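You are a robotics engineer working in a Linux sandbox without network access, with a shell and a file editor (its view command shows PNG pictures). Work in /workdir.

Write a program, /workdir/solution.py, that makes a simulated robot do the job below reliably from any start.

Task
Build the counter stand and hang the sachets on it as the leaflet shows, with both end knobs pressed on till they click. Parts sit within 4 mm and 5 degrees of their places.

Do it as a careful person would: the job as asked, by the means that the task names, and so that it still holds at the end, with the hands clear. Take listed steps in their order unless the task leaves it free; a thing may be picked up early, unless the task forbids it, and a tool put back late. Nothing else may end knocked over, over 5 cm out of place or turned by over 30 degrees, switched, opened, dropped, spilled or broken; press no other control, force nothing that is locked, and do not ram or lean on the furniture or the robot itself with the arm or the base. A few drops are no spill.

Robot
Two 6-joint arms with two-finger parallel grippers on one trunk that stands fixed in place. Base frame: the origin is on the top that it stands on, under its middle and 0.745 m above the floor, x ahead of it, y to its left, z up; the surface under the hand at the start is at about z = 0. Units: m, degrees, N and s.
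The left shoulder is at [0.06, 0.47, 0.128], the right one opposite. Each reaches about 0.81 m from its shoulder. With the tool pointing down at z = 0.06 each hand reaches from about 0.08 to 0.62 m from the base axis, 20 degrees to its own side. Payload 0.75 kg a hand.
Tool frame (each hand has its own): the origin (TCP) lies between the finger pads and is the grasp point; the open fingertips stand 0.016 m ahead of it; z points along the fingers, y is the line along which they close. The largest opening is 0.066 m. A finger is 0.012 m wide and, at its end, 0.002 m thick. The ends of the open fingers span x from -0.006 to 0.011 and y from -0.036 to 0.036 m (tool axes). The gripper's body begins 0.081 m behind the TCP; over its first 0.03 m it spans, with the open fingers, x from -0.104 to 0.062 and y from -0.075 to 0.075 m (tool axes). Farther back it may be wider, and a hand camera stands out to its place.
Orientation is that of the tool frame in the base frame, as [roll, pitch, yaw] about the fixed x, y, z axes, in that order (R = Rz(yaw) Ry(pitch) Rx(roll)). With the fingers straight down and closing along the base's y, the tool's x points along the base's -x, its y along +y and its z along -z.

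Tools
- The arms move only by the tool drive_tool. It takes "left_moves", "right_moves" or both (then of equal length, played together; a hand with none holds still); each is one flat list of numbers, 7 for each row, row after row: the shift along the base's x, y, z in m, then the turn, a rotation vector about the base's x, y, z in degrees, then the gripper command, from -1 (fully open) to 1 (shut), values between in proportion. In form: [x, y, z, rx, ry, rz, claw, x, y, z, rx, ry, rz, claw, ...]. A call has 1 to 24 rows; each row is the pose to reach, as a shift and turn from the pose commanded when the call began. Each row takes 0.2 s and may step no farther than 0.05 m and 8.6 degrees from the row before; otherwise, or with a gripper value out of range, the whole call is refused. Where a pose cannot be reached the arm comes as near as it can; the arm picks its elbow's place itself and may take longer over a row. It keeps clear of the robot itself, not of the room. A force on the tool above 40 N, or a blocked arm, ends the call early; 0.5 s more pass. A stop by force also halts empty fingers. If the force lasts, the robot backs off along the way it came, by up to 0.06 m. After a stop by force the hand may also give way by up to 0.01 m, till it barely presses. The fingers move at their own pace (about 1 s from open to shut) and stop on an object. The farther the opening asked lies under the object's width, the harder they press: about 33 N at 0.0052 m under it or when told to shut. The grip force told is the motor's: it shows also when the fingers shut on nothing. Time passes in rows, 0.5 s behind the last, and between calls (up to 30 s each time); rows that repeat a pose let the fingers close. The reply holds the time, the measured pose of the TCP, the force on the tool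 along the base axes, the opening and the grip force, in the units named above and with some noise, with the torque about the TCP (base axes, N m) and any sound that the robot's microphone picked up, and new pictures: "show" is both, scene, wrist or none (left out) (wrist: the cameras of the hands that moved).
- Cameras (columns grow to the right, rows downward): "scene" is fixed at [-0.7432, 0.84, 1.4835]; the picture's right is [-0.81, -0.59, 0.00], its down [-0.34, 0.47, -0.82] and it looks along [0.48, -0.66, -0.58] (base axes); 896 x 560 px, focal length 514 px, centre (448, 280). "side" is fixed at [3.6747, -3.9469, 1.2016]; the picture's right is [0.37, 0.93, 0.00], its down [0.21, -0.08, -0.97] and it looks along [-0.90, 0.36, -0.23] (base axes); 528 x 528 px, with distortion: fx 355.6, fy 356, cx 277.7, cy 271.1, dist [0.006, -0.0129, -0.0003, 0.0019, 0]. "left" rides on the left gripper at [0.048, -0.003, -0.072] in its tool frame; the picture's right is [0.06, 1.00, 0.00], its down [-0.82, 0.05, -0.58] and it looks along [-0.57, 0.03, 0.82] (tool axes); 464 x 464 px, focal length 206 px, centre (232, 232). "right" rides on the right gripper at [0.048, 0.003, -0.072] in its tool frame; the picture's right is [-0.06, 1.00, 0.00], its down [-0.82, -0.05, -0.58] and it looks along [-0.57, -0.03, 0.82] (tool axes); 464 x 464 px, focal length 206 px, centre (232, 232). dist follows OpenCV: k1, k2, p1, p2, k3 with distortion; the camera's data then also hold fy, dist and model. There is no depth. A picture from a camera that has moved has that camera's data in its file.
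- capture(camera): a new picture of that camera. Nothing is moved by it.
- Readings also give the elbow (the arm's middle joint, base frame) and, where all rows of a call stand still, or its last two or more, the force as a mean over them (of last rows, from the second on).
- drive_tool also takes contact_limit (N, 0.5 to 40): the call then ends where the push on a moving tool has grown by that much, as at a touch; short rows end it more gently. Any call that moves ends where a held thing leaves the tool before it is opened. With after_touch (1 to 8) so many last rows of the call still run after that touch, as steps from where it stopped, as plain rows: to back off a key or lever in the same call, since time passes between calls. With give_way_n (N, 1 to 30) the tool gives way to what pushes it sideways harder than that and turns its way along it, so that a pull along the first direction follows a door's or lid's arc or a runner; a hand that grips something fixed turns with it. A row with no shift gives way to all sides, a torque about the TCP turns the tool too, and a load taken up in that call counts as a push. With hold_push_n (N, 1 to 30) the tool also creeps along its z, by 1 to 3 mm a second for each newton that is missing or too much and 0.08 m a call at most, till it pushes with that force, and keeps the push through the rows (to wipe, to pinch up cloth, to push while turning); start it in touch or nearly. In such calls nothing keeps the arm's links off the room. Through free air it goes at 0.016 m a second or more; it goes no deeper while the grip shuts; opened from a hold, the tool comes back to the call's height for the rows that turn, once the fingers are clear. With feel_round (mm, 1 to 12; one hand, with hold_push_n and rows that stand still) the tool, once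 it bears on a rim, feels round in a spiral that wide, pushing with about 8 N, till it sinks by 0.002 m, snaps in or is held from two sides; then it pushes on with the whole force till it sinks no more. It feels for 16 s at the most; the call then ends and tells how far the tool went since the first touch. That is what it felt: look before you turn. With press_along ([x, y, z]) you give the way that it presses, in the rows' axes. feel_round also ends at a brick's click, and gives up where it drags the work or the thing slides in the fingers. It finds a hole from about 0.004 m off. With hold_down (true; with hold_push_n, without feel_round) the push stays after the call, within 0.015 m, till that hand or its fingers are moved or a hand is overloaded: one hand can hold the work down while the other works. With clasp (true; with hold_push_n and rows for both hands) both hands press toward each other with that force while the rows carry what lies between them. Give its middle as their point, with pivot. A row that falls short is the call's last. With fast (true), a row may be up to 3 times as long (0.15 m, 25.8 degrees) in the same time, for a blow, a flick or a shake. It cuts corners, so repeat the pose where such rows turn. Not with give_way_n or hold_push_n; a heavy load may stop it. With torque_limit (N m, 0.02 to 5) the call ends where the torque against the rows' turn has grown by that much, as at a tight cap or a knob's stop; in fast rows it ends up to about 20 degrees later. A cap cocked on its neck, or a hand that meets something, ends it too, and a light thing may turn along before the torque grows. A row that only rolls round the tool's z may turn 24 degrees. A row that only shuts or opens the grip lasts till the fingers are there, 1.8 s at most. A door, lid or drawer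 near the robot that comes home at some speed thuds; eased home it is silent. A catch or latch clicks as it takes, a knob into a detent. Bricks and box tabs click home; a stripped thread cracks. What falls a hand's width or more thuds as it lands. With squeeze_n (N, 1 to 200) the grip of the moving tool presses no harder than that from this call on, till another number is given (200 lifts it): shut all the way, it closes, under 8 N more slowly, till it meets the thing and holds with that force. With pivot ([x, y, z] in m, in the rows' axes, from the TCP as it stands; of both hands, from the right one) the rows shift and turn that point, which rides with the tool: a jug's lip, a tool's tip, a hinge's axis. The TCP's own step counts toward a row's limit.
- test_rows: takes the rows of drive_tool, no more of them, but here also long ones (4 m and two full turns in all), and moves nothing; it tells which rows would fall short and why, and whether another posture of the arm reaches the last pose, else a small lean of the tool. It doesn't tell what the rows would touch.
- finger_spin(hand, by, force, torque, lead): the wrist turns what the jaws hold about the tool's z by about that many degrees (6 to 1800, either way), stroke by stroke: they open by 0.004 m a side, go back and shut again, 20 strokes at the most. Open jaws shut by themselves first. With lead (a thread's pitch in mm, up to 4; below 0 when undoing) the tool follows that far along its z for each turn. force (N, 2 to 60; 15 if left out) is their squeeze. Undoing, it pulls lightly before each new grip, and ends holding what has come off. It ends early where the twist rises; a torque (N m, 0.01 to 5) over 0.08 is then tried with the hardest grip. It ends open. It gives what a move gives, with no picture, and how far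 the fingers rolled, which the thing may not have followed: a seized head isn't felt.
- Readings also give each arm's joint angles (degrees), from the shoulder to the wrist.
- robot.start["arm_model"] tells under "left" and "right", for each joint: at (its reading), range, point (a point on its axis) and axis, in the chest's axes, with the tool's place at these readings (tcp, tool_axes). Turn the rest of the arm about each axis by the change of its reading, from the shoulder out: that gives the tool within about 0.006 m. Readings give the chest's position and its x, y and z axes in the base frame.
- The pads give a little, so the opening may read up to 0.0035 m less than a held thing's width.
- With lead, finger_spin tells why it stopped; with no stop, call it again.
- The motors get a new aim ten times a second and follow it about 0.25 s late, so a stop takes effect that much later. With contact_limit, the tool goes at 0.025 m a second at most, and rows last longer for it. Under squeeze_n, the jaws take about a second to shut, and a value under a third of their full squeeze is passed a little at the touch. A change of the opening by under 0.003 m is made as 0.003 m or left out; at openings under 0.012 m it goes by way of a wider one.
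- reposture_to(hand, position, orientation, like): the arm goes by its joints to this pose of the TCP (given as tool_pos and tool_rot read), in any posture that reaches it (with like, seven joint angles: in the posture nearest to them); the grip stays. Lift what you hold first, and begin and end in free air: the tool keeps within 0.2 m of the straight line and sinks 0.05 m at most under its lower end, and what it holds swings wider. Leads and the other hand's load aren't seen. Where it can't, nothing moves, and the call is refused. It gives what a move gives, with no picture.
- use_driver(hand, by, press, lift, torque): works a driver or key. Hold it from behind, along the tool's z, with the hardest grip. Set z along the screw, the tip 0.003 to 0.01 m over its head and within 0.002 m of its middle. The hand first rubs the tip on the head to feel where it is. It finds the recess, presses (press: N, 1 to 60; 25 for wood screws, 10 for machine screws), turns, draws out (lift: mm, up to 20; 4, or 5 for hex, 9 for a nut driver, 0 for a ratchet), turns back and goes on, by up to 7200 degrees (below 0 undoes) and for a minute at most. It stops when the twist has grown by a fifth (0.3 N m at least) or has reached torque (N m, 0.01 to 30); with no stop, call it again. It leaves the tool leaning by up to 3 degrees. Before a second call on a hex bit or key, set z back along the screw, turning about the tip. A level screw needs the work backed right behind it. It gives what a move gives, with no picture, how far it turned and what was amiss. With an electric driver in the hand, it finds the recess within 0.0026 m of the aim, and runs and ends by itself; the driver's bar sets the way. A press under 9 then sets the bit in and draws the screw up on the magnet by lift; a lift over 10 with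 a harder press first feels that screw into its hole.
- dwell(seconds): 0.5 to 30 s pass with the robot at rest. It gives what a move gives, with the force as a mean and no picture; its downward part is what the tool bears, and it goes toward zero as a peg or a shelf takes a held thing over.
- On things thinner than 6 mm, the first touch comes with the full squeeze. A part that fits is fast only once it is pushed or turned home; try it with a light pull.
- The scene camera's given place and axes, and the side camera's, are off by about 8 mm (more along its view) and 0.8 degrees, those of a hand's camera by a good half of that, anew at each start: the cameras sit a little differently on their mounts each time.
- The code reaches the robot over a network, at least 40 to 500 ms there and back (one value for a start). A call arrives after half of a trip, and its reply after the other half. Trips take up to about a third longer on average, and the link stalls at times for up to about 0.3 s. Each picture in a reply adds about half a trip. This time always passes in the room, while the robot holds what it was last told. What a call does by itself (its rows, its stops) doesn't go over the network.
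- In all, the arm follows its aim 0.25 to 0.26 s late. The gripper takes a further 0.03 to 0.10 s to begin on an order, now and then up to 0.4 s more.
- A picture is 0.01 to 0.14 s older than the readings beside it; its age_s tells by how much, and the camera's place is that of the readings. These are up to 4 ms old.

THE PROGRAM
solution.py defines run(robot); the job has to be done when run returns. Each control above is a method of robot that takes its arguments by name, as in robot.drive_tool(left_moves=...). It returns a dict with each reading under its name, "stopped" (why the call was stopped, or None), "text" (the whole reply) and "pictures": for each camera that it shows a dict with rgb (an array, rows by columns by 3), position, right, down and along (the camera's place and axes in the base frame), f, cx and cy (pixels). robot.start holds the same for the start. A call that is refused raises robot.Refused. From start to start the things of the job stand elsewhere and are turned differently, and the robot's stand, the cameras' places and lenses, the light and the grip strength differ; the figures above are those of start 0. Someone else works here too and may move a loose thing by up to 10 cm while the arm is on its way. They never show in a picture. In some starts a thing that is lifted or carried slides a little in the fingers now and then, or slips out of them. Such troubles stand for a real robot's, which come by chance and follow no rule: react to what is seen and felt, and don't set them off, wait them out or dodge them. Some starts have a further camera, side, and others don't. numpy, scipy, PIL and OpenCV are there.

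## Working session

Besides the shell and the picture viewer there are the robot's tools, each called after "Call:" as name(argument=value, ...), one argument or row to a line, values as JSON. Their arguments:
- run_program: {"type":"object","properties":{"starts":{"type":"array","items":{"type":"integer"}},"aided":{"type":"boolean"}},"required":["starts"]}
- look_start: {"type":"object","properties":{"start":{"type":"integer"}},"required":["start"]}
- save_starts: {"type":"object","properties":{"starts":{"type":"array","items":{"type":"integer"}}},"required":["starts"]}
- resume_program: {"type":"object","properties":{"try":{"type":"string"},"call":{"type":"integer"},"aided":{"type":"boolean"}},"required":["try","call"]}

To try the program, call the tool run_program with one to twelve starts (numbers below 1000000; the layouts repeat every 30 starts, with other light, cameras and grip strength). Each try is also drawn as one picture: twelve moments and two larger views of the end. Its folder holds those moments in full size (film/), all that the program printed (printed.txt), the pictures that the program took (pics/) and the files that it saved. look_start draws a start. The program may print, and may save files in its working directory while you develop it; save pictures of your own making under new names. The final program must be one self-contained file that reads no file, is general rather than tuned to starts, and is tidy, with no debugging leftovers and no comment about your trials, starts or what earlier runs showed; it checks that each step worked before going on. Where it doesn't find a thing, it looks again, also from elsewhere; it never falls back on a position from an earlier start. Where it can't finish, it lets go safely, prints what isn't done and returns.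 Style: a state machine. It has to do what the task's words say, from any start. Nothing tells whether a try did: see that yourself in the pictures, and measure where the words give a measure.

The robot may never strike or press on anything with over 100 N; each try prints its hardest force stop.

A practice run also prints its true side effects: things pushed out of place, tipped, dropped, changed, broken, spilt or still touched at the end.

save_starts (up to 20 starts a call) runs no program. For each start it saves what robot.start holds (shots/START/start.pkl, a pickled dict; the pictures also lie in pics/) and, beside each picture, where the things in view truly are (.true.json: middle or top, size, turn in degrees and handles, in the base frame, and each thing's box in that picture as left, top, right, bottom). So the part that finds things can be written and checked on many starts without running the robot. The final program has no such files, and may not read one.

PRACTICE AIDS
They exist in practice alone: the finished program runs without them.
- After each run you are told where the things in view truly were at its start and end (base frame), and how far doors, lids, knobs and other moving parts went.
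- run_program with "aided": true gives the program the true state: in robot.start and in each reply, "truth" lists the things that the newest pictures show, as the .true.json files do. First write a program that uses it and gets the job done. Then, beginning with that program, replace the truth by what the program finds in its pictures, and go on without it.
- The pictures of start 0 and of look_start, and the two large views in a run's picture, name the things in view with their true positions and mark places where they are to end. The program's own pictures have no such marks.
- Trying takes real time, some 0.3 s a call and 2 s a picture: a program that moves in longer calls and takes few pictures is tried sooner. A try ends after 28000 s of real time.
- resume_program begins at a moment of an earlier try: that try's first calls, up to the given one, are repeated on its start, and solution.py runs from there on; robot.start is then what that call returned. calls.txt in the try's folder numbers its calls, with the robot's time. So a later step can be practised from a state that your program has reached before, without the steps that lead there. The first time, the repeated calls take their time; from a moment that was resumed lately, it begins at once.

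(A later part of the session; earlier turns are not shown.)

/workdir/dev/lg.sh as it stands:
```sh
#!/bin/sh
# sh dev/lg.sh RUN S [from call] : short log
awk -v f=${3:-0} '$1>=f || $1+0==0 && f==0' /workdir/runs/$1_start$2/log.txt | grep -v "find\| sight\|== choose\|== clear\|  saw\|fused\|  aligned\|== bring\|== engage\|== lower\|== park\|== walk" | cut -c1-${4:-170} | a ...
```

Call:
run_program(
  starts=[13,14,15,16,18,20],
  aided=true,
)

```text
start 13: the program ran to its end; ended at 1530 s after 854 calls; force stops 0; side effects: none; picture: runs/029_start13/film.png
truly, at the start (base frame, m): stand foot middle [0.388, -0.01, 0.016], turned -85.0 degrees; post middle [0.28, 0.163, 0.076], turned 133.0 degrees; post middle [0.336, -0.298, 0.076], turned -7.0 degrees; peg rail middle [0.412, 0.299, 0.015], turned -90.0 degrees; hazelnut sachet middle [0.322, 0.263, 0.053], turned -90.0 degrees; pistachio sachet middle [0.289, -0.096, 0.009], turned -14.0 degrees; chickpea sachet middle [0.151, 0.22, 0.009], turned -67.0 degrees; raisin sachet middle [0.331, -0.416, 0.053], turned -92.0 degrees; post middle [0.252, 0.279, 0.076], turned -90.0 degrees; post middle [0.239, -0.236, 0.076], turned 88.0 degrees; peg rail middle [0.423, -0.311, 0.015], turned -92.0 degrees; raisin sachet middle [0.322, 0.335, 0.053], turned -90.0 degrees; chickpea sachet middle [0.259, -0.424, 0.053], turned -134.0 degrees; pistachio sachet middle [0.337, -0.2, 0.053], turned -92.0 degrees; hazelnut sachet middle [0.276, 0.108, 0.013], turned 55.0 degrees; header sign middle [0.491, -0.313, 0.039], turned -92.0 degrees
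truly, at the end (base frame, m): stand foot middle [0.267, -0.015, 0.016], turned -97.0 degrees; post middle [0.316, 0.095, 0.082], turned 122.0 degrees; post middle [0.288, -0.133, 0.082], turned 21.0 degrees; peg rail middle [0.279, -0.017, 0.126], turned -97.0 degrees; hazelnut sachet middle [0.281, 0.077, 0.09], turned -98.0 degrees; pistachio sachet middle [0.266, -0.046, 0.207], turned -97.0 degrees; chickpea sachet middle [0.274, 0.015, 0.207], turned -97.0 degrees; raisin sachet middle [0.261, -0.108, 0.09], turned -99.0 degrees; post middle [0.316, 0.095, 0.199], turned -101.0 degrees; post middle [0.288, -0.134, 0.199], turned 87.0 degrees; peg rail middle [0.279, -0.017, 0.243], turned -97.0 degrees; raisin sachet middle [0.282, 0.077, 0.207], turned -98.0 degrees; chickpea sachet middle [0.267, -0.047, 0.09], turned -97.0 degrees; pistachio sachet middle [0.274, 0.015, 0.09], turned -97.0 degrees; hazelnut sachet middle [0.259, -0.108, 0.207], turned -97.0 degrees; header sign middle [0.301, -0.02, 0.279], turned -97.0 degrees
350 The blue sachet is not in its place any more.
558 Trouble: the orange sachet does not sit in its place
841 Trouble: the move was stopped: stopped in row 5 (right hand): the held thing left the tool; the commanded pose is now the measured one
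853 The stand is built.

start 14: the program ran to its end; ended at 1702 s after 885 calls; force stops 0; side effects: none; picture: runs/029_start14/film.png
truly, at the start (base frame, m): stand foot middle [0.343, -0.077, 0.016], turned -169.0 degrees; post middle [0.246, 0.077, 0.076], turned 39.0 degrees; post middle [0.244, -0.283, 0.076], turned 171.0 degrees; peg rail middle [0.422, 0.211, 0.015], turned 96.0 degrees; hazelnut sachet middle [0.158, 0.141, 0.009], turned -79.0 degrees; pistachio sachet middle [0.222, -0.523, 0.053], turned 135.0 degrees; chickpea sachet middle [0.331, 0.308, 0.053], turned -90.0 degrees; raisin sachet middle [0.316, -0.513, 0.053], turned -93.0 degrees; post middle [0.288, 0.146, 0.076], turned 27.0 degrees; post middle [0.268, -0.364, 0.076], turned -32.0 degrees; peg rail middle [0.411, -0.41, 0.015], turned -93.0 degrees; raisin sachet middle [0.331, 0.236, 0.053], turned -90.0 degrees; chickpea sachet middle [0.32, -0.441, 0.053], turned -93.0 degrees; pistachio sachet middle [0.328, -0.297, 0.053], turned -93.0 degrees; hazelnut sachet middle [0.331, 0.092, 0.053], turned -90.0 degrees; header sign middle [0.478, -0.414, 0.039], turned -93.0 degrees
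truly, at the end (base frame, m): stand foot middle [0.269, -0.094, 0.016], turned -81.0 degrees; post middle [0.287, 0.025, 0.082], turned 51.0 degrees; post middle [0.322, -0.202, 0.082], turned 169.0 degrees; peg rail middle [0.281, -0.092, 0.243], turned -81.0 degrees; hazelnut sachet middle [0.288, -0.185, 0.207], turned 99.0 degrees; pistachio sachet middle [0.278, -0.124, 0.207], turned -81.0 degrees; chickpea sachet middle [0.267, -0.063, 0.207], turned -81.0 degrees; raisin sachet middle [0.288, -0.185, 0.09], turned 99.0 degrees; post middle [0.287, 0.025, 0.199], turned 27.0 degrees; post middle [0.322, -0.202, 0.199], turned -18.0 degrees; peg rail middle [0.281, -0.092, 0.126], turned -81.0 degrees; raisin sachet middle [0.258, -0.002, 0.207], turned -81.0 degrees; chickpea sachet middle [0.278, -0.123, 0.09], turned -81.0 degrees; pistachio sachet middle [0.269, -0.062, 0.09], turned -81.0 degrees; hazelnut sachet middle [0.259, -0.001, 0.09], turned -81.0 degrees; header sign middle [0.304, -0.088, 0.279], turned -81.0 degrees
165 Trouble: the orange sachet is not where it was
526 Trouble: the green sachet is not where it was
559 Trouble: the fingers cover the hole of the green sachet
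784 Trouble: the move was stopped: stopped in row 6 (right hand): the held thing left the tool; the commanded pose is now the measured one
786 Trouble: the knob does not click
827 Trouble: the knob does not click
881 Trouble: the knob does not click
884 Not done: step 9, gold knob

start 15: the program ran to its end; ended at 1156 s after 743 calls; force stops 0; side effects: none; picture: runs/029_start15/film.png
truly, at the start (base frame, m): stand foot middle [0.329, -0.091, 0.016], turned 173.0 degrees; post middle [0.262, 0.13, 0.076], turned 81.0 degrees; post middle [0.243, -0.341, 0.076], turned 19.0 degrees; peg rail middle [0.421, 0.2, 0.015], turned -90.0 degrees; hazelnut sachet middle [0.298, -0.001, 0.013], turned -127.0 degrees; pistachio sachet middle [0.251, -0.483, 0.053], turned -152.0 degrees; chickpea sachet middle [0.213, 0.4, 0.009], turned 36.0 degrees; raisin sachet middle [0.259, -0.546, 0.053], turned -13.0 degrees; post middle [0.261, 0.18, 0.076], turned -90.0 degrees; post middle [0.266, -0.422, 0.076], turned -79.0 degrees; peg rail middle [0.42, -0.41, 0.015], turned -90.0 degrees; raisin sachet middle [0.331, 0.25, 0.053], turned -87.0 degrees; chickpea sachet middle [0.343, -0.35, 0.053], turned 10.0 degrees; pistachio sachet middle [0.159, -0.274, 0.009], turned -100.0 degrees; hazelnut sachet middle [0.331, 0.092, 0.053], turned -90.0 degrees; header sign middle [0.488, -0.41, 0.039], turned -90.0 degrees
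truly, at the end (base frame, m): stand foot middle [0.236, -0.084, 0.016], turned -93.0 degrees; post middle [0.276, 0.03, 0.082], turned 85.0 degrees; post middle [0.265, -0.2, 0.082], turned 37.0 degrees; peg rail middle [0.248, -0.084, 0.243], turned -93.0 degrees; hazelnut sachet middle [0.244, 0.01, 0.09], turned 88.0 degrees; pistachio sachet middle [0.238, -0.115, 0.207], turned -94.0 degrees; chickpea sachet middle [0.241, -0.053, 0.207], turned 86.0 degrees; raisin sachet middle [0.236, -0.176, 0.09], turned 85.0 degrees; post middle [0.277, 0.03, 0.199], turned -100.0 degrees; post middle [0.266, -0.2, 0.199], turned -37.0 degrees; peg rail middle [0.248, -0.084, 0.126], turned -93.0 degrees; raisin sachet middle [0.244, 0.009, 0.207], turned -93.0 degrees; chickpea sachet middle [0.237, -0.114, 0.09], turned 87.0 degrees; pistachio sachet middle [0.242, -0.052, 0.09], turned 86.0 degrees; hazelnut sachet middle [0.236, -0.177, 0.207], turned -96.0 degrees; header sign middle [0.271, -0.085, 0.279], turned -92.0 degrees
742 The stand is built.

start 16: the program ran to its end; ended at 1376 s after 561 calls; force stops 0; side effects: none; picture: runs/029_start16/film.png
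truly, at the start (base frame, m): stand foot middle [0.361, -0.107, 0.016], turned -157.0 degrees; post middle [0.148, 0.124, 0.015], turned 92.0 degrees; post middle [0.19, -0.189, 0.015], turned -151.0 degrees; peg rail middle [0.421, 0.2, 0.015], turned -90.0 degrees; hazelnut sachet middle [0.183, 0.365, 0.009], turned -124.0 degrees; pistachio sachet middle [0.284, -0.489, 0.053], turned -9.0 degrees; chickpea sachet middle [0.331, 0.308, 0.053], turned -90.0 degrees; raisin sachet middle [0.331, -0.518, 0.053], turned -90.0 degrees; post middle [0.278, 0.058, 0.076], turned -8.0 degrees; post middle [0.282, -0.427, 0.076], turned 179.0 degrees; peg rail middle [0.42, -0.41, 0.015], turned -90.0 degrees; raisin sachet middle [0.289, 0.172, 0.053], turned 163.0 degrees; chickpea sachet middle [0.18, -0.573, 0.009], turned -45.0 degrees; pistachio sachet middle [0.269, -0.338, 0.053], turned 21.0 degrees; hazelnut sachet middle [0.331, 0.092, 0.053], turned -90.0 degrees; header sign middle [0.488, -0.41, 0.039], turned -90.0 degrees
truly, at the end (base frame, m): stand foot middle [0.258, -0.099, 0.016], turned -89.0 degrees; post middle [0.291, 0.017, 0.082], turned -74.0 degrees; post middle [0.296, -0.213, 0.082], turned -87.0 degrees; peg rail middle [0.421, 0.2, 0.015], turned -90.0 degrees; hazelnut sachet middle [0.183, 0.365, 0.009], turned -124.0 degrees; pistachio sachet middle [0.284, -0.489, 0.053], turned -9.0 degrees; chickpea sachet middle [0.263, -0.13, 0.09], turned -89.0 degrees; raisin sachet middle [0.265, -0.191, 0.09], turned 90.0 degrees; post middle [0.115, 0.047, 0.068], turned -27.0 degrees; post middle [0.291, 0.017, 0.199], turned -138.0 degrees; peg rail middle [0.27, -0.098, 0.126], turned -89.0 degrees; raisin sachet middle [0.289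, 0.172, 0.053], turned 163.0 degrees; chickpea sachet middle [0.18, -0.573, 0.009], turned -45.0 degrees; pistachio sachet middle [0.261, -0.068, 0.09], turned 91.0 degrees; hazelnut sachet middle [0.26, -0.006, 0.09], turned -89.0 degrees; header sign middle [0.488, -0.41, 0.039], turned -90.0 degrees
111 Trouble: the fingers did not close on the black post
130 Trouble: the fingers did not close on the black post
414 Trouble: the chrome post does not sit in the hand as it should
560 Not done: step 5, chrome post; step 6, red rail; step 7, purple sachet; step 7, blue sachet; step 7, green sachet; step 7, orange sachet; step 8, yell

start 18: the program ran to its end; ended at 1177 s after 748 calls; force stops 0; side effects: none; picture: runs/029_start18/film.png
truly, at the start (base frame, m): stand foot middle [0.26, -0.079, 0.016], turned -153.0 degrees; post middle [0.104, 0.158, 0.015], turned 98.0 degrees; post middle [0.198, -0.253, 0.076], turned 28.0 degrees; peg rail middle [0.366, 0.191, 0.015], turned 95.0 degrees; hazelnut sachet middle [0.281, 0.214, 0.053], turned -90.0 degrees; pistachio sachet middle [0.281, -0.324, 0.053], turned -90.0 degrees; chickpea sachet middle [0.373, 0.383, 0.053], turned -35.0 degrees; raisin sachet middle [0.236, -0.488, 0.053], turned 45.0 degrees; post middle [0.211, 0.23, 0.076], turned -90.0 degrees; post middle [0.211, -0.34, 0.076], turned -90.0 degrees; peg rail middle [0.37, -0.36, 0.015], turned -90.0 degrees; raisin sachet middle [0.281, 0.286, 0.053], turned -90.0 degrees; chickpea sachet middle [0.281, -0.396, 0.053], turned -90.0 degrees; pistachio sachet middle [0.281, -0.252, 0.053], turned -90.0 degrees; hazelnut sachet middle [0.201, 0.112, 0.053], turned -8.0 degrees; header sign middle [0.438,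 -0.36, 0.039], turned -90.0 degrees
truly, at the end (base frame, m): stand foot middle [0.224, -0.034, 0.016], turned -92.0 degrees; post middle [0.264, 0.08, 0.082], turned -41.0 degrees; post middle [0.255, -0.15, 0.082], turned 31.0 degrees; peg rail middle [0.236, -0.034, 0.126], turned -92.0 degrees; hazelnut sachet middle [0.231, 0.059, 0.09], turned -93.0 degrees; pistachio sachet middle [0.227, -0.065, 0.207], turned -93.0 degrees; chickpea sachet middle [0.229, -0.003, 0.207], turned -92.0 degrees; raisin sachet middle [0.226, -0.126, 0.09], turned 88.0 degrees; post middle [0.264, 0.08, 0.199], turned -89.0 degrees; post middle [0.255, -0.15, 0.199], turned -66.0 degrees; peg rail middle [0.236, -0.034, 0.243], turned -92.0 degrees; raisin sachet middle [0.23, 0.059, 0.207], turned -92.0 degrees; chickpea sachet middle [0.227, -0.064, 0.09], turned -93.0 degrees; pistachio sachet middle [0.23, -0.003, 0.09], turned -94.0 degrees; hazelnut sachet middle [0.225, -0.127, 0.207], turned -91.0 degrees; header sign middle [0.259, -0.035, 0.279], turned -92.0 degrees
735 Trouble: the move was stopped: stopped in row 6 (right hand): the held thing left the tool; the commanded pose is now the measured one
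747 The stand is built.

start 20: the program ran to its end; ended at 1576 s after 837 calls; force stops 0; side effects: none; picture: runs/029_start20/film.png
truly, at the start (base frame, m): stand foot middle [0.437, -0.124, 0.016], turned -177.0 degrees; post middle [0.311, 0.109, 0.076], turned -26.0 degrees; post middle [0.269, -0.311, 0.076], turned -100.0 degrees; peg rail middle [0.421, 0.25, 0.015], turned -90.0 degrees; hazelnut sachet middle [0.25, 0.384, 0.053], turned -74.0 degrees; pistachio sachet middle [0.27, -0.155, 0.009], turned -15.0 degrees; chickpea sachet middle [0.331, 0.358, 0.053], turned -90.0 degrees; raisin sachet middle [0.292, -0.477, 0.053], turned 18.0 degrees; post middle [0.256, 0.184, 0.076], turned -103.0 degrees; post middle [0.281, -0.4, 0.076], turned 179.0 degrees; peg rail middle [0.427, -0.362, 0.015], turned -91.0 degrees; raisin sachet middle [0.331, 0.286, 0.053], turned -90.0 degrees; chickpea sachet middle [0.337, -0.397, 0.053], turned -91.0 degrees; pistachio sachet middle [0.338, -0.221, 0.053], turned -3.0 degrees; hazelnut sachet middle [0.245, 0.113, 0.053], turned -175.0 degrees; header sign middle [0.494, -0.363, 0.039], turned -91.0 degrees
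truly, at the end (base frame, m): stand foot middle [0.249, -0.073, 0.016], turned -89.0 degrees; post middle [0.283, 0.043, 0.082], turned -38.0 degrees; post middle [0.287, -0.187, 0.082], turned -87.0 degrees; peg rail middle [0.262, -0.073, 0.126], turned -89.0 degrees; hazelnut sachet middle [0.253, 0.02, 0.09], turned -85.0 degrees; pistachio sachet middle [0.253, -0.042, 0.09], turned 91.0 degrees; chickpea sachet middle [0.253, -0.042, 0.207], turned -87.0 degrees; raisin sachet middle [0.256, -0.166, 0.09], turned 91.0 degrees; post middle [0.283, 0.043, 0.199], turned -104.0 degrees; post middle [0.286, -0.187, 0.199], turned -151.0 degrees; peg rail middle [0.262, -0.072, 0.243], turned -89.0 degrees; raisin sachet middle [0.253, 0.02, 0.207], turned -88.0 degrees; chickpea sachet middle [0.255, -0.104, 0.09], turned -92.0 degrees; pistachio sachet middle [0.255, -0.104, 0.207], turned -90.0 degrees; hazelnut sachet middle [0.255, -0.165, 0.207], turned 91.0 degrees; header sign middle [0.284, -0.073, 0.279], turned -89.0 degrees
699 Trouble: the knob does not click
746 Trouble: the knob does not click
836 The stand is built.
```

```bash
cd /workdir
sh dev/lg.sh 029 14 735 200; echo; sh dev/lg.sh 029 20 655 200 | grep -v "TRUE\|inspect"
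```

```text
 737 entry [-0.3 -0.6 2.1] 0.21;
737 1448 == press
742 1460 push 10 [0.2 -0.1 -0.5] 11.50
743 1462 push 16 [0.7 0.0 -0.9] 11.90
744 1464 REPLY drive_tool heard: snap
744 1464 push 21 [0.6 0.4 -1.9] 11.90
749 1471 == check
749 1471 == pick right gold knob step 9, gold knob lean 15 cost 0.21 755 grip 18.90 20.00 [-0.1 0.3 -0.0]; p [0.3 -0.3 0.5] 0.30; 770 entry [0.1 0.1 0.3] 0.26;
770 1510 == press
775 1521 push 10 [-0.7 -0.1 -0.7] 12.30
776 1523 push 16 [-1.6 -0.2 -1.3] 12.60
777 1525 push 21 [-2.2 -0.8 -1.8] 12.60
778 1527 push 25 [-2.2 -0.7 -1.9] 12.60
779 1529 push 29 [-2.2 -0.8 -2.1] 12.60
780 1531 push 33 [-2.3 -0.9 -2.2] 12.90
781 1533 push 37 [-2.5 -1.0 -2.2] 12.90
784 1536 REPLY drive_tool stopped in row 6 (right hand): the held thing left the tool; the commanded pose is now the measured one
784 1536 PRINT Trouble: the move was stopped: stopped in row 6 (right hand): the held thing left the tool; the commanded pose is now the measured one
786 1541 PRINT Trouble: the knob does not click
786 1541 == recover
786 1541 == pick right gold knob step 9, gold knob lean 15 cost 0.12 794 grip 18.90 20.00 [0.2 -0.1 0.6]; p [1.1 0.7 0.9] 0.37; p [-0.8 -0.2 0.1] 0.06; 811 entry [0.2 0.3 1.8] 0.69;
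811 1576 == press
816 1587 push 10 [-1.2 0.3 -0.6] 12.30
817 1589 push 16 [-1.7 0.9 -1.3] 12.30
818 1591 push 21 [-2.4 1.0 -1.7] 12.30
819 1593 push 25 [-2.4 0.5 -2.0] 12.60
820 1595 push 29 [-2.8 -0.1 -2.4] 12.60
821 1597 push 33 [-2.7 -0.1 -2.4] 12.60
822 1600 push 37 [-3.0 -0.2 -2.4] 12.60
827 1607 PRINT Trouble: the knob does not click
827 1607 == recover
827 1607 == pick right gold knob step 9, gold knob lean 30 cost 0.45 833 grip 18.90 20.00 [0.5 -0.2 0.1]; p [0.2 0.2 1.1] 0.10; 847 entry [-0.2 0.7 6.3] 1.13; p [0.4 1.0 1.7] 0.89; p [1.0 0.7 0.2] 0.63; p [0.9 1.1 0.9] 0.73; p [-0.4 -0.0 -0.5] 0.12; 865 entry [-0.1 0.9 1.9] 0.85;
865 1657 == press
870 1668 push 10 [-0.8 0.6 -1.0] 12.30
871 1670 push 16 [-1.8 0.4 -1.8] 12.60
872 1672 push 21 [-1.7 0.3 -1.9] 12.60
873 1674 push 25 [-2.2 0.0 -2.1] 12.90
874 1676 push 29 [-2.3 -0.1 -2.3] 12.90
875 1678 push 33 [-2.5 0.0 -2.5] 12.90
876 1681 push 37 [-2.9 -0.2 -2.7] 13.30
881 1688 PRINT Trouble: the knob does not click
881 1688 == finish
884 1701 PRINT Not done: step 9, gold knob
885 1701 TRUE post[-1 0 0 y0 t0] post[-0 -0 0 y0 t0] peg [-1 -0 -0 y0 t0] haze[-2 -0 1 y0 t0] pist[-1 0 1 y0 t0] chic[0 0 1 y0 t0] rais[-2 -0 1 y0 t0] post[-1 0 0 y0 t0] post[-0 -0 0 y0 t0] peg [-1 -0
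885 1701 END real 2638.09 cpu 204.87

 656 grip 18.70 20.00 [-0.7 -0.3 -0.3]; p [1.1 0.5 -0.6] 0.04; p [1.1 0.8 -0.4] 0.69; p [1.4 -1.5 -2.2] 0.44; p [1.0 -0.6 -1.0] 0.20; 683 entry [0.6 -0.1 2.5] 0.12;
683 1304 == press
688 1315 push 10 [-0.0 -0.1 -1.2] 11.80
689 1317 push 16 [-0.5 0.2 -2.0] 11.80
690 1319 push 21 [-1.2 0.1 -2.9] 12.40
691 1321 push 25 [-1.2 0.1 -2.9] 12.40
692 1323 push 29 [-1.5 0.3 -3.0] 12.40
693 1325 push 33 [-1.7 0.6 -3.0] 12.40
694 1327 push 37 [-2.0 1.0 -3.7] 13.00
699 1335 PRINT Trouble: the knob does not click
699 1335 == recover
699 1335 == pick left gold knob step 9, gold knob lean 15 cost 0.17 707 grip 19.10 20.00 [-0.7 -0.2 0.4]; p [2.0 0.8 -0.7] 0.29; p [1.1 0.1 -0.7] 0.35; p [0.9 0.7 0.4] 0.14; p [0.7 0.7 -0.1] 0.14; 730 entry [0.4 0.5 1.9] 0.25;
730 1380 == press
735 1391 push 10 [-0.7 0.0 -3.3] 12.20
736 1393 push 16 [-0.3 -0.5 -3.5] 12.20
737 1395 push 21 [-0.4 -0.3 -4.1] 12.20
738 1397 push 25 [-1.3 -0.5 -5.2] 13.00
739 1399 push 29 [-2.1 -0.2 -5.4] 13.00
740 1401 push 33 [-2.0 -0.2 -5.4] 13.20
741 1403 push 37 [-2.1 -0.3 -5.6] 13.30
746 1411 PRINT Trouble: the knob does not click
746 1411 == recover
746 1411 == pick left gold knob step 9, gold knob lean 15 cost 0.16 753 grip 19.10 20.00 [0.2 -0.7 0.1]; p [-0.3 -0.0 -3.3] 0.41; p [0.9 0.1 -1.3] 0.17; 770 entry [0.2 0.3 2.3] 0.45;
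770 1446 == press
775 1457 push 10 [-0.0 -0.2 -1.6] 12.20
776 1459 push 16 [-0.2 -0.9 -2.0] 11.10
777 1461 push 21 [-0.8 -0.1 -2.2] 10.90
778 1463 REPLY drive_tool heard: snap
778 1463 push 25 [-0.9 -0.1 -3.1] 10.90
783 1471 == check
783 1471 == pick right gold knob step 9, gold knob lean 0 cost 0.28 790 grip 18.40 20.00 [0.2 0.2 0.1]; p [0.5 1.0 1.6] 0.46; p [-0.9 -0.6 -1.8] 0.25; p [-0.6 0.3 0.0] 0.14; 814 entry [-0.5 0.3 2.4] 0.43;
814 1527 == press
819 1538 push 10 [0.0 0.1 -0.5] 12.60
820 1540 push 16 [0.0 0.2 -0.8] 12.70
821 1542 REPLY drive_tool heard: snap
821 1542 push 21 [0.6 -0.0 -2.1] 12.70
826 1550 == check
833 1561 == finish
836 1575 PRINT The stand is built.
837 1575 END real 2383.59 cpu 151.75
```

```bash
cd /workdir && sh dev/lg.sh 029 16 380 200 | grep -v TRUE; awk '$1>=405 && $1<=430' runs/029_start16/log.txt | cut -c1-170 | head -50
```

```text
 p [0.6 -0.9 0.5] 0.38; 385 entry [0.7 -0.3 0.2] 0.53; 388 entry [-0.3 0.9 -0.2] 0.41; 391 home [0.1 -0.2 0.3] 0.15;
391 858 == release
393 864 == check 395 left [-0.6 -0.2 0.5] 2.35;
396 864 == inspect
399 870 inspect step 4, orange sachet True [0.5 1.6 -1.3] 1.86
399 870 inspect step 4, green sachet True [1.5 5.9 -2.1] 3.98
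402 876 inspect step 4, blue sachet True [-0.3 -1.4 0.5] 1.51
402 876 inspect step 4, purple sachet True [-0.4 -0.9 0.5] 2.23
403 876 == pick left chrome post step 5, chrome post lean 15 cost 0.13 409 grip 8.60 9.00 [-0.6 -0.4 -0.2];
414 901 PRINT Trouble: the chrome post does not sit in the hand as it should
414 901 == recover
414 901 == search
422 920 base white tray 0.85 0.92 [1.0 0.5 1.1]
422 920 base grey foot 0.82 0.84 [0.6 0.5 -1.8]
422 920 == search
454 1018 base white tray 0.61 0.62 [-1.0 2.2 0.8]
454 1018 base white tray 0.74 0.74 [1.0 0.5 -0.0]
454 1018 base grey foot 0.78 0.78 [0.2 0.6 -2.8]
454 1018 == search
490 1152 base white tray 0.79 0.80 [0.0 -1.0 0.5]
490 1152 base white tray 0.82 0.86 [0.6 0.3 0.7]
490 1152 base grey foot 0.78 0.77 [0.7 -0.5 -1.2]
490 1152 == search
524 1274 base white tray 0.62 0.69 [0.2 -0.5 2.8]
524 1274 base white tray 0.69 0.69 [1.2 1.3 -0.5]
524 1274 base grey foot 0.76 0.77 [0.4 -0.1 -2.2]
524 1274 == pick right chrome post step 5, chrome post lean 28 cost 0.37 531 grip 8.60 9.00 [0.2 -0.4 -0.0]; p [0.6 1.2 -2.8] 0.24; p [0.1 -0.2 -1.3] 0.28; 551 entry [0.1 0.4 0.9] 0.07; 554 home [-0.3 0.4 1.1] 0.26;
554 1358 == release
556 1364 == check 558 left [-0.5 0.3 1.0] 0.07;
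558 1364 == finish
560 1375 PRINT Not done: step 5, chrome post; step 6, red rail; step 7, purple sachet; step 7, blue sachet; step 7, green sachet; step 7, orange sachet; step 8, yellow header; step 9, gold knob; step 
561 1375 END real 1728.50 cpu 248.67
405 884 sight chrome post 0.45 65 0.34 [-0.5 1.0 0.1] 0.08
407 886 sight chrome post 0.49 65 0.32 [-0.1 -0.1 0.5] 0.03
409 891 grip 8.60 9.00 [-0.6 -0.4 -0.2]
411 894 sight chrome post 0.51 46 0.14 [-0.2 0.5 0.2] 0.55
411 894 sight chrome post 0.48 47 0.14 [-0.1 0.4 0.1] 0.45
414 901 PRINT Trouble: the chrome post does not sit in the hand as it should
414 901 == recover
414 901 == choose
414 901 == search
422 920 base white tray 0.85 0.92 [1.0 0.5 1.1]
422 920 base grey foot 0.82 0.84 [0.6 0.5 -1.8]
422 920 find chrome post 0.34 [503.6 67.4 26.1] 89.64
422 920 find chrome post 0.20 [215.7 -208.7 80.7] 1.12
422 920 sight chrome post 0.12 159 0.37 [-5.6 11.3 0.4] 1.41
422 920 sight chrome post 0.00 0 0.00 [0.0 0.0 0.0] 0.00
422 920 == choose
422 920 == search
```

```bash
cd /workdir && python dev/sh.py 029_14 783 824 878 029_20 696 743 780 -z 0.04 -n 2>&1 | tail -3; ls runs/029_start14/s | sort -n | tail -32 | tr '\n' ' '; ls runs/029_start20/s | sort -n | tail -40 | tr '\n' ' '; grep "find\|sight" runs/029_start16/log.txt | awk '$1>=414 && $1<=524' | grep chrome | cut -c1-120
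```

```text
746.pkl 751.pkl 753.pkl 757.pkl 762.pkl 764.pkl 767.pkl 770.pkl 783.pkl 789.pkl 791.pkl 796.pkl 800.pkl 802.pkl 805.pkl 808.pkl 811.pkl 824.pkl 829.pkl 831.pkl 835.pkl 839.pkl 841.pkl 844.pkl 847.pkl 850.pkl 853.pkl 856.pkl 859.pkl 862.pkl 865.pkl 878.pkl 671.pkl 674.pkl 677.pkl 680.pkl 683.pkl 696.pkl 702.pkl 704.pkl 709.pkl 713.pkl 715.pkl 718.pkl 721.pkl 724.pkl 727.pkl 730.pkl 743.pkl 748.pkl 750.pkl 755.pkl 759.pkl 761.pkl 764.pkl 767.pkl 770.pkl 780.pkl 786.pkl 788.pkl 792.pkl 800.pkl 802.pkl 805.pkl 808.pkl 811.pkl 814.pkl 823.pkl 828.pkl 829.pkl 831.pkl 832.pkl 422 920 find chrome post 0.34 [503.6 67.4 26.1] 89.64
422 920 find chrome post 0.20 [215.7 -208.7 80.7] 1.12
422 920 sight chrome post 0.12 159 0.37 [-5.6 11.3 0.4] 1.41
422 920 sight chrome post 0.00 0 0.00 [0.0 0.0 0.0] 0.00
454 1018 sight chrome post 0.53 192 0.88 [-0.0 -0.4 0.0] 0.34
454 1018 find chrome post 0.22 [492.4 257.0 23.7] 92.85
454 1018 find chrome post 0.07 [297.2 69.1 74.2] 2.49
454 1018 sight chrome post 0.13 262 0.25 [1.4 -6.6 -1.8] 1.91
454 1018 sight chrome post 0.19 116 0.37 [-4.8 -9.7 1.4] 0.95
490 1152 sight chrome post 0.53 182 0.79 [0.3 0.3 0.0] 0.41
490 1152 find chrome post 0.24 [519.2 110.4 16.9] 89.80
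490 1152 find chrome post 0.07 [275.0 25.7 21.5] 92.87
490 1152 sight chrome post 0.16 327 0.45 [-0.6 6.7 -1.4] 1.73
490 1152 sight chrome post 0.17 38 0.12 [-1.6 7.8 -0.5] 0.83
524 1274 sight chrome post 0.51 217 0.76 [-0.2 0.1 -0.2] 0.58
524 1274 find chrome post 0.27 [518.8 140.5 17.2] 90.11
524 1274 find chrome post 0.05 [211.6 5.2 24.2] 92.85
524 1274 sight chrome post 0.14 192 0.27 [3.3 4.4 -1.8] 0.12
524 1274 sight chrome post 0.14 198 0.24 [-7.6 1.2 0.7] 2.59
```

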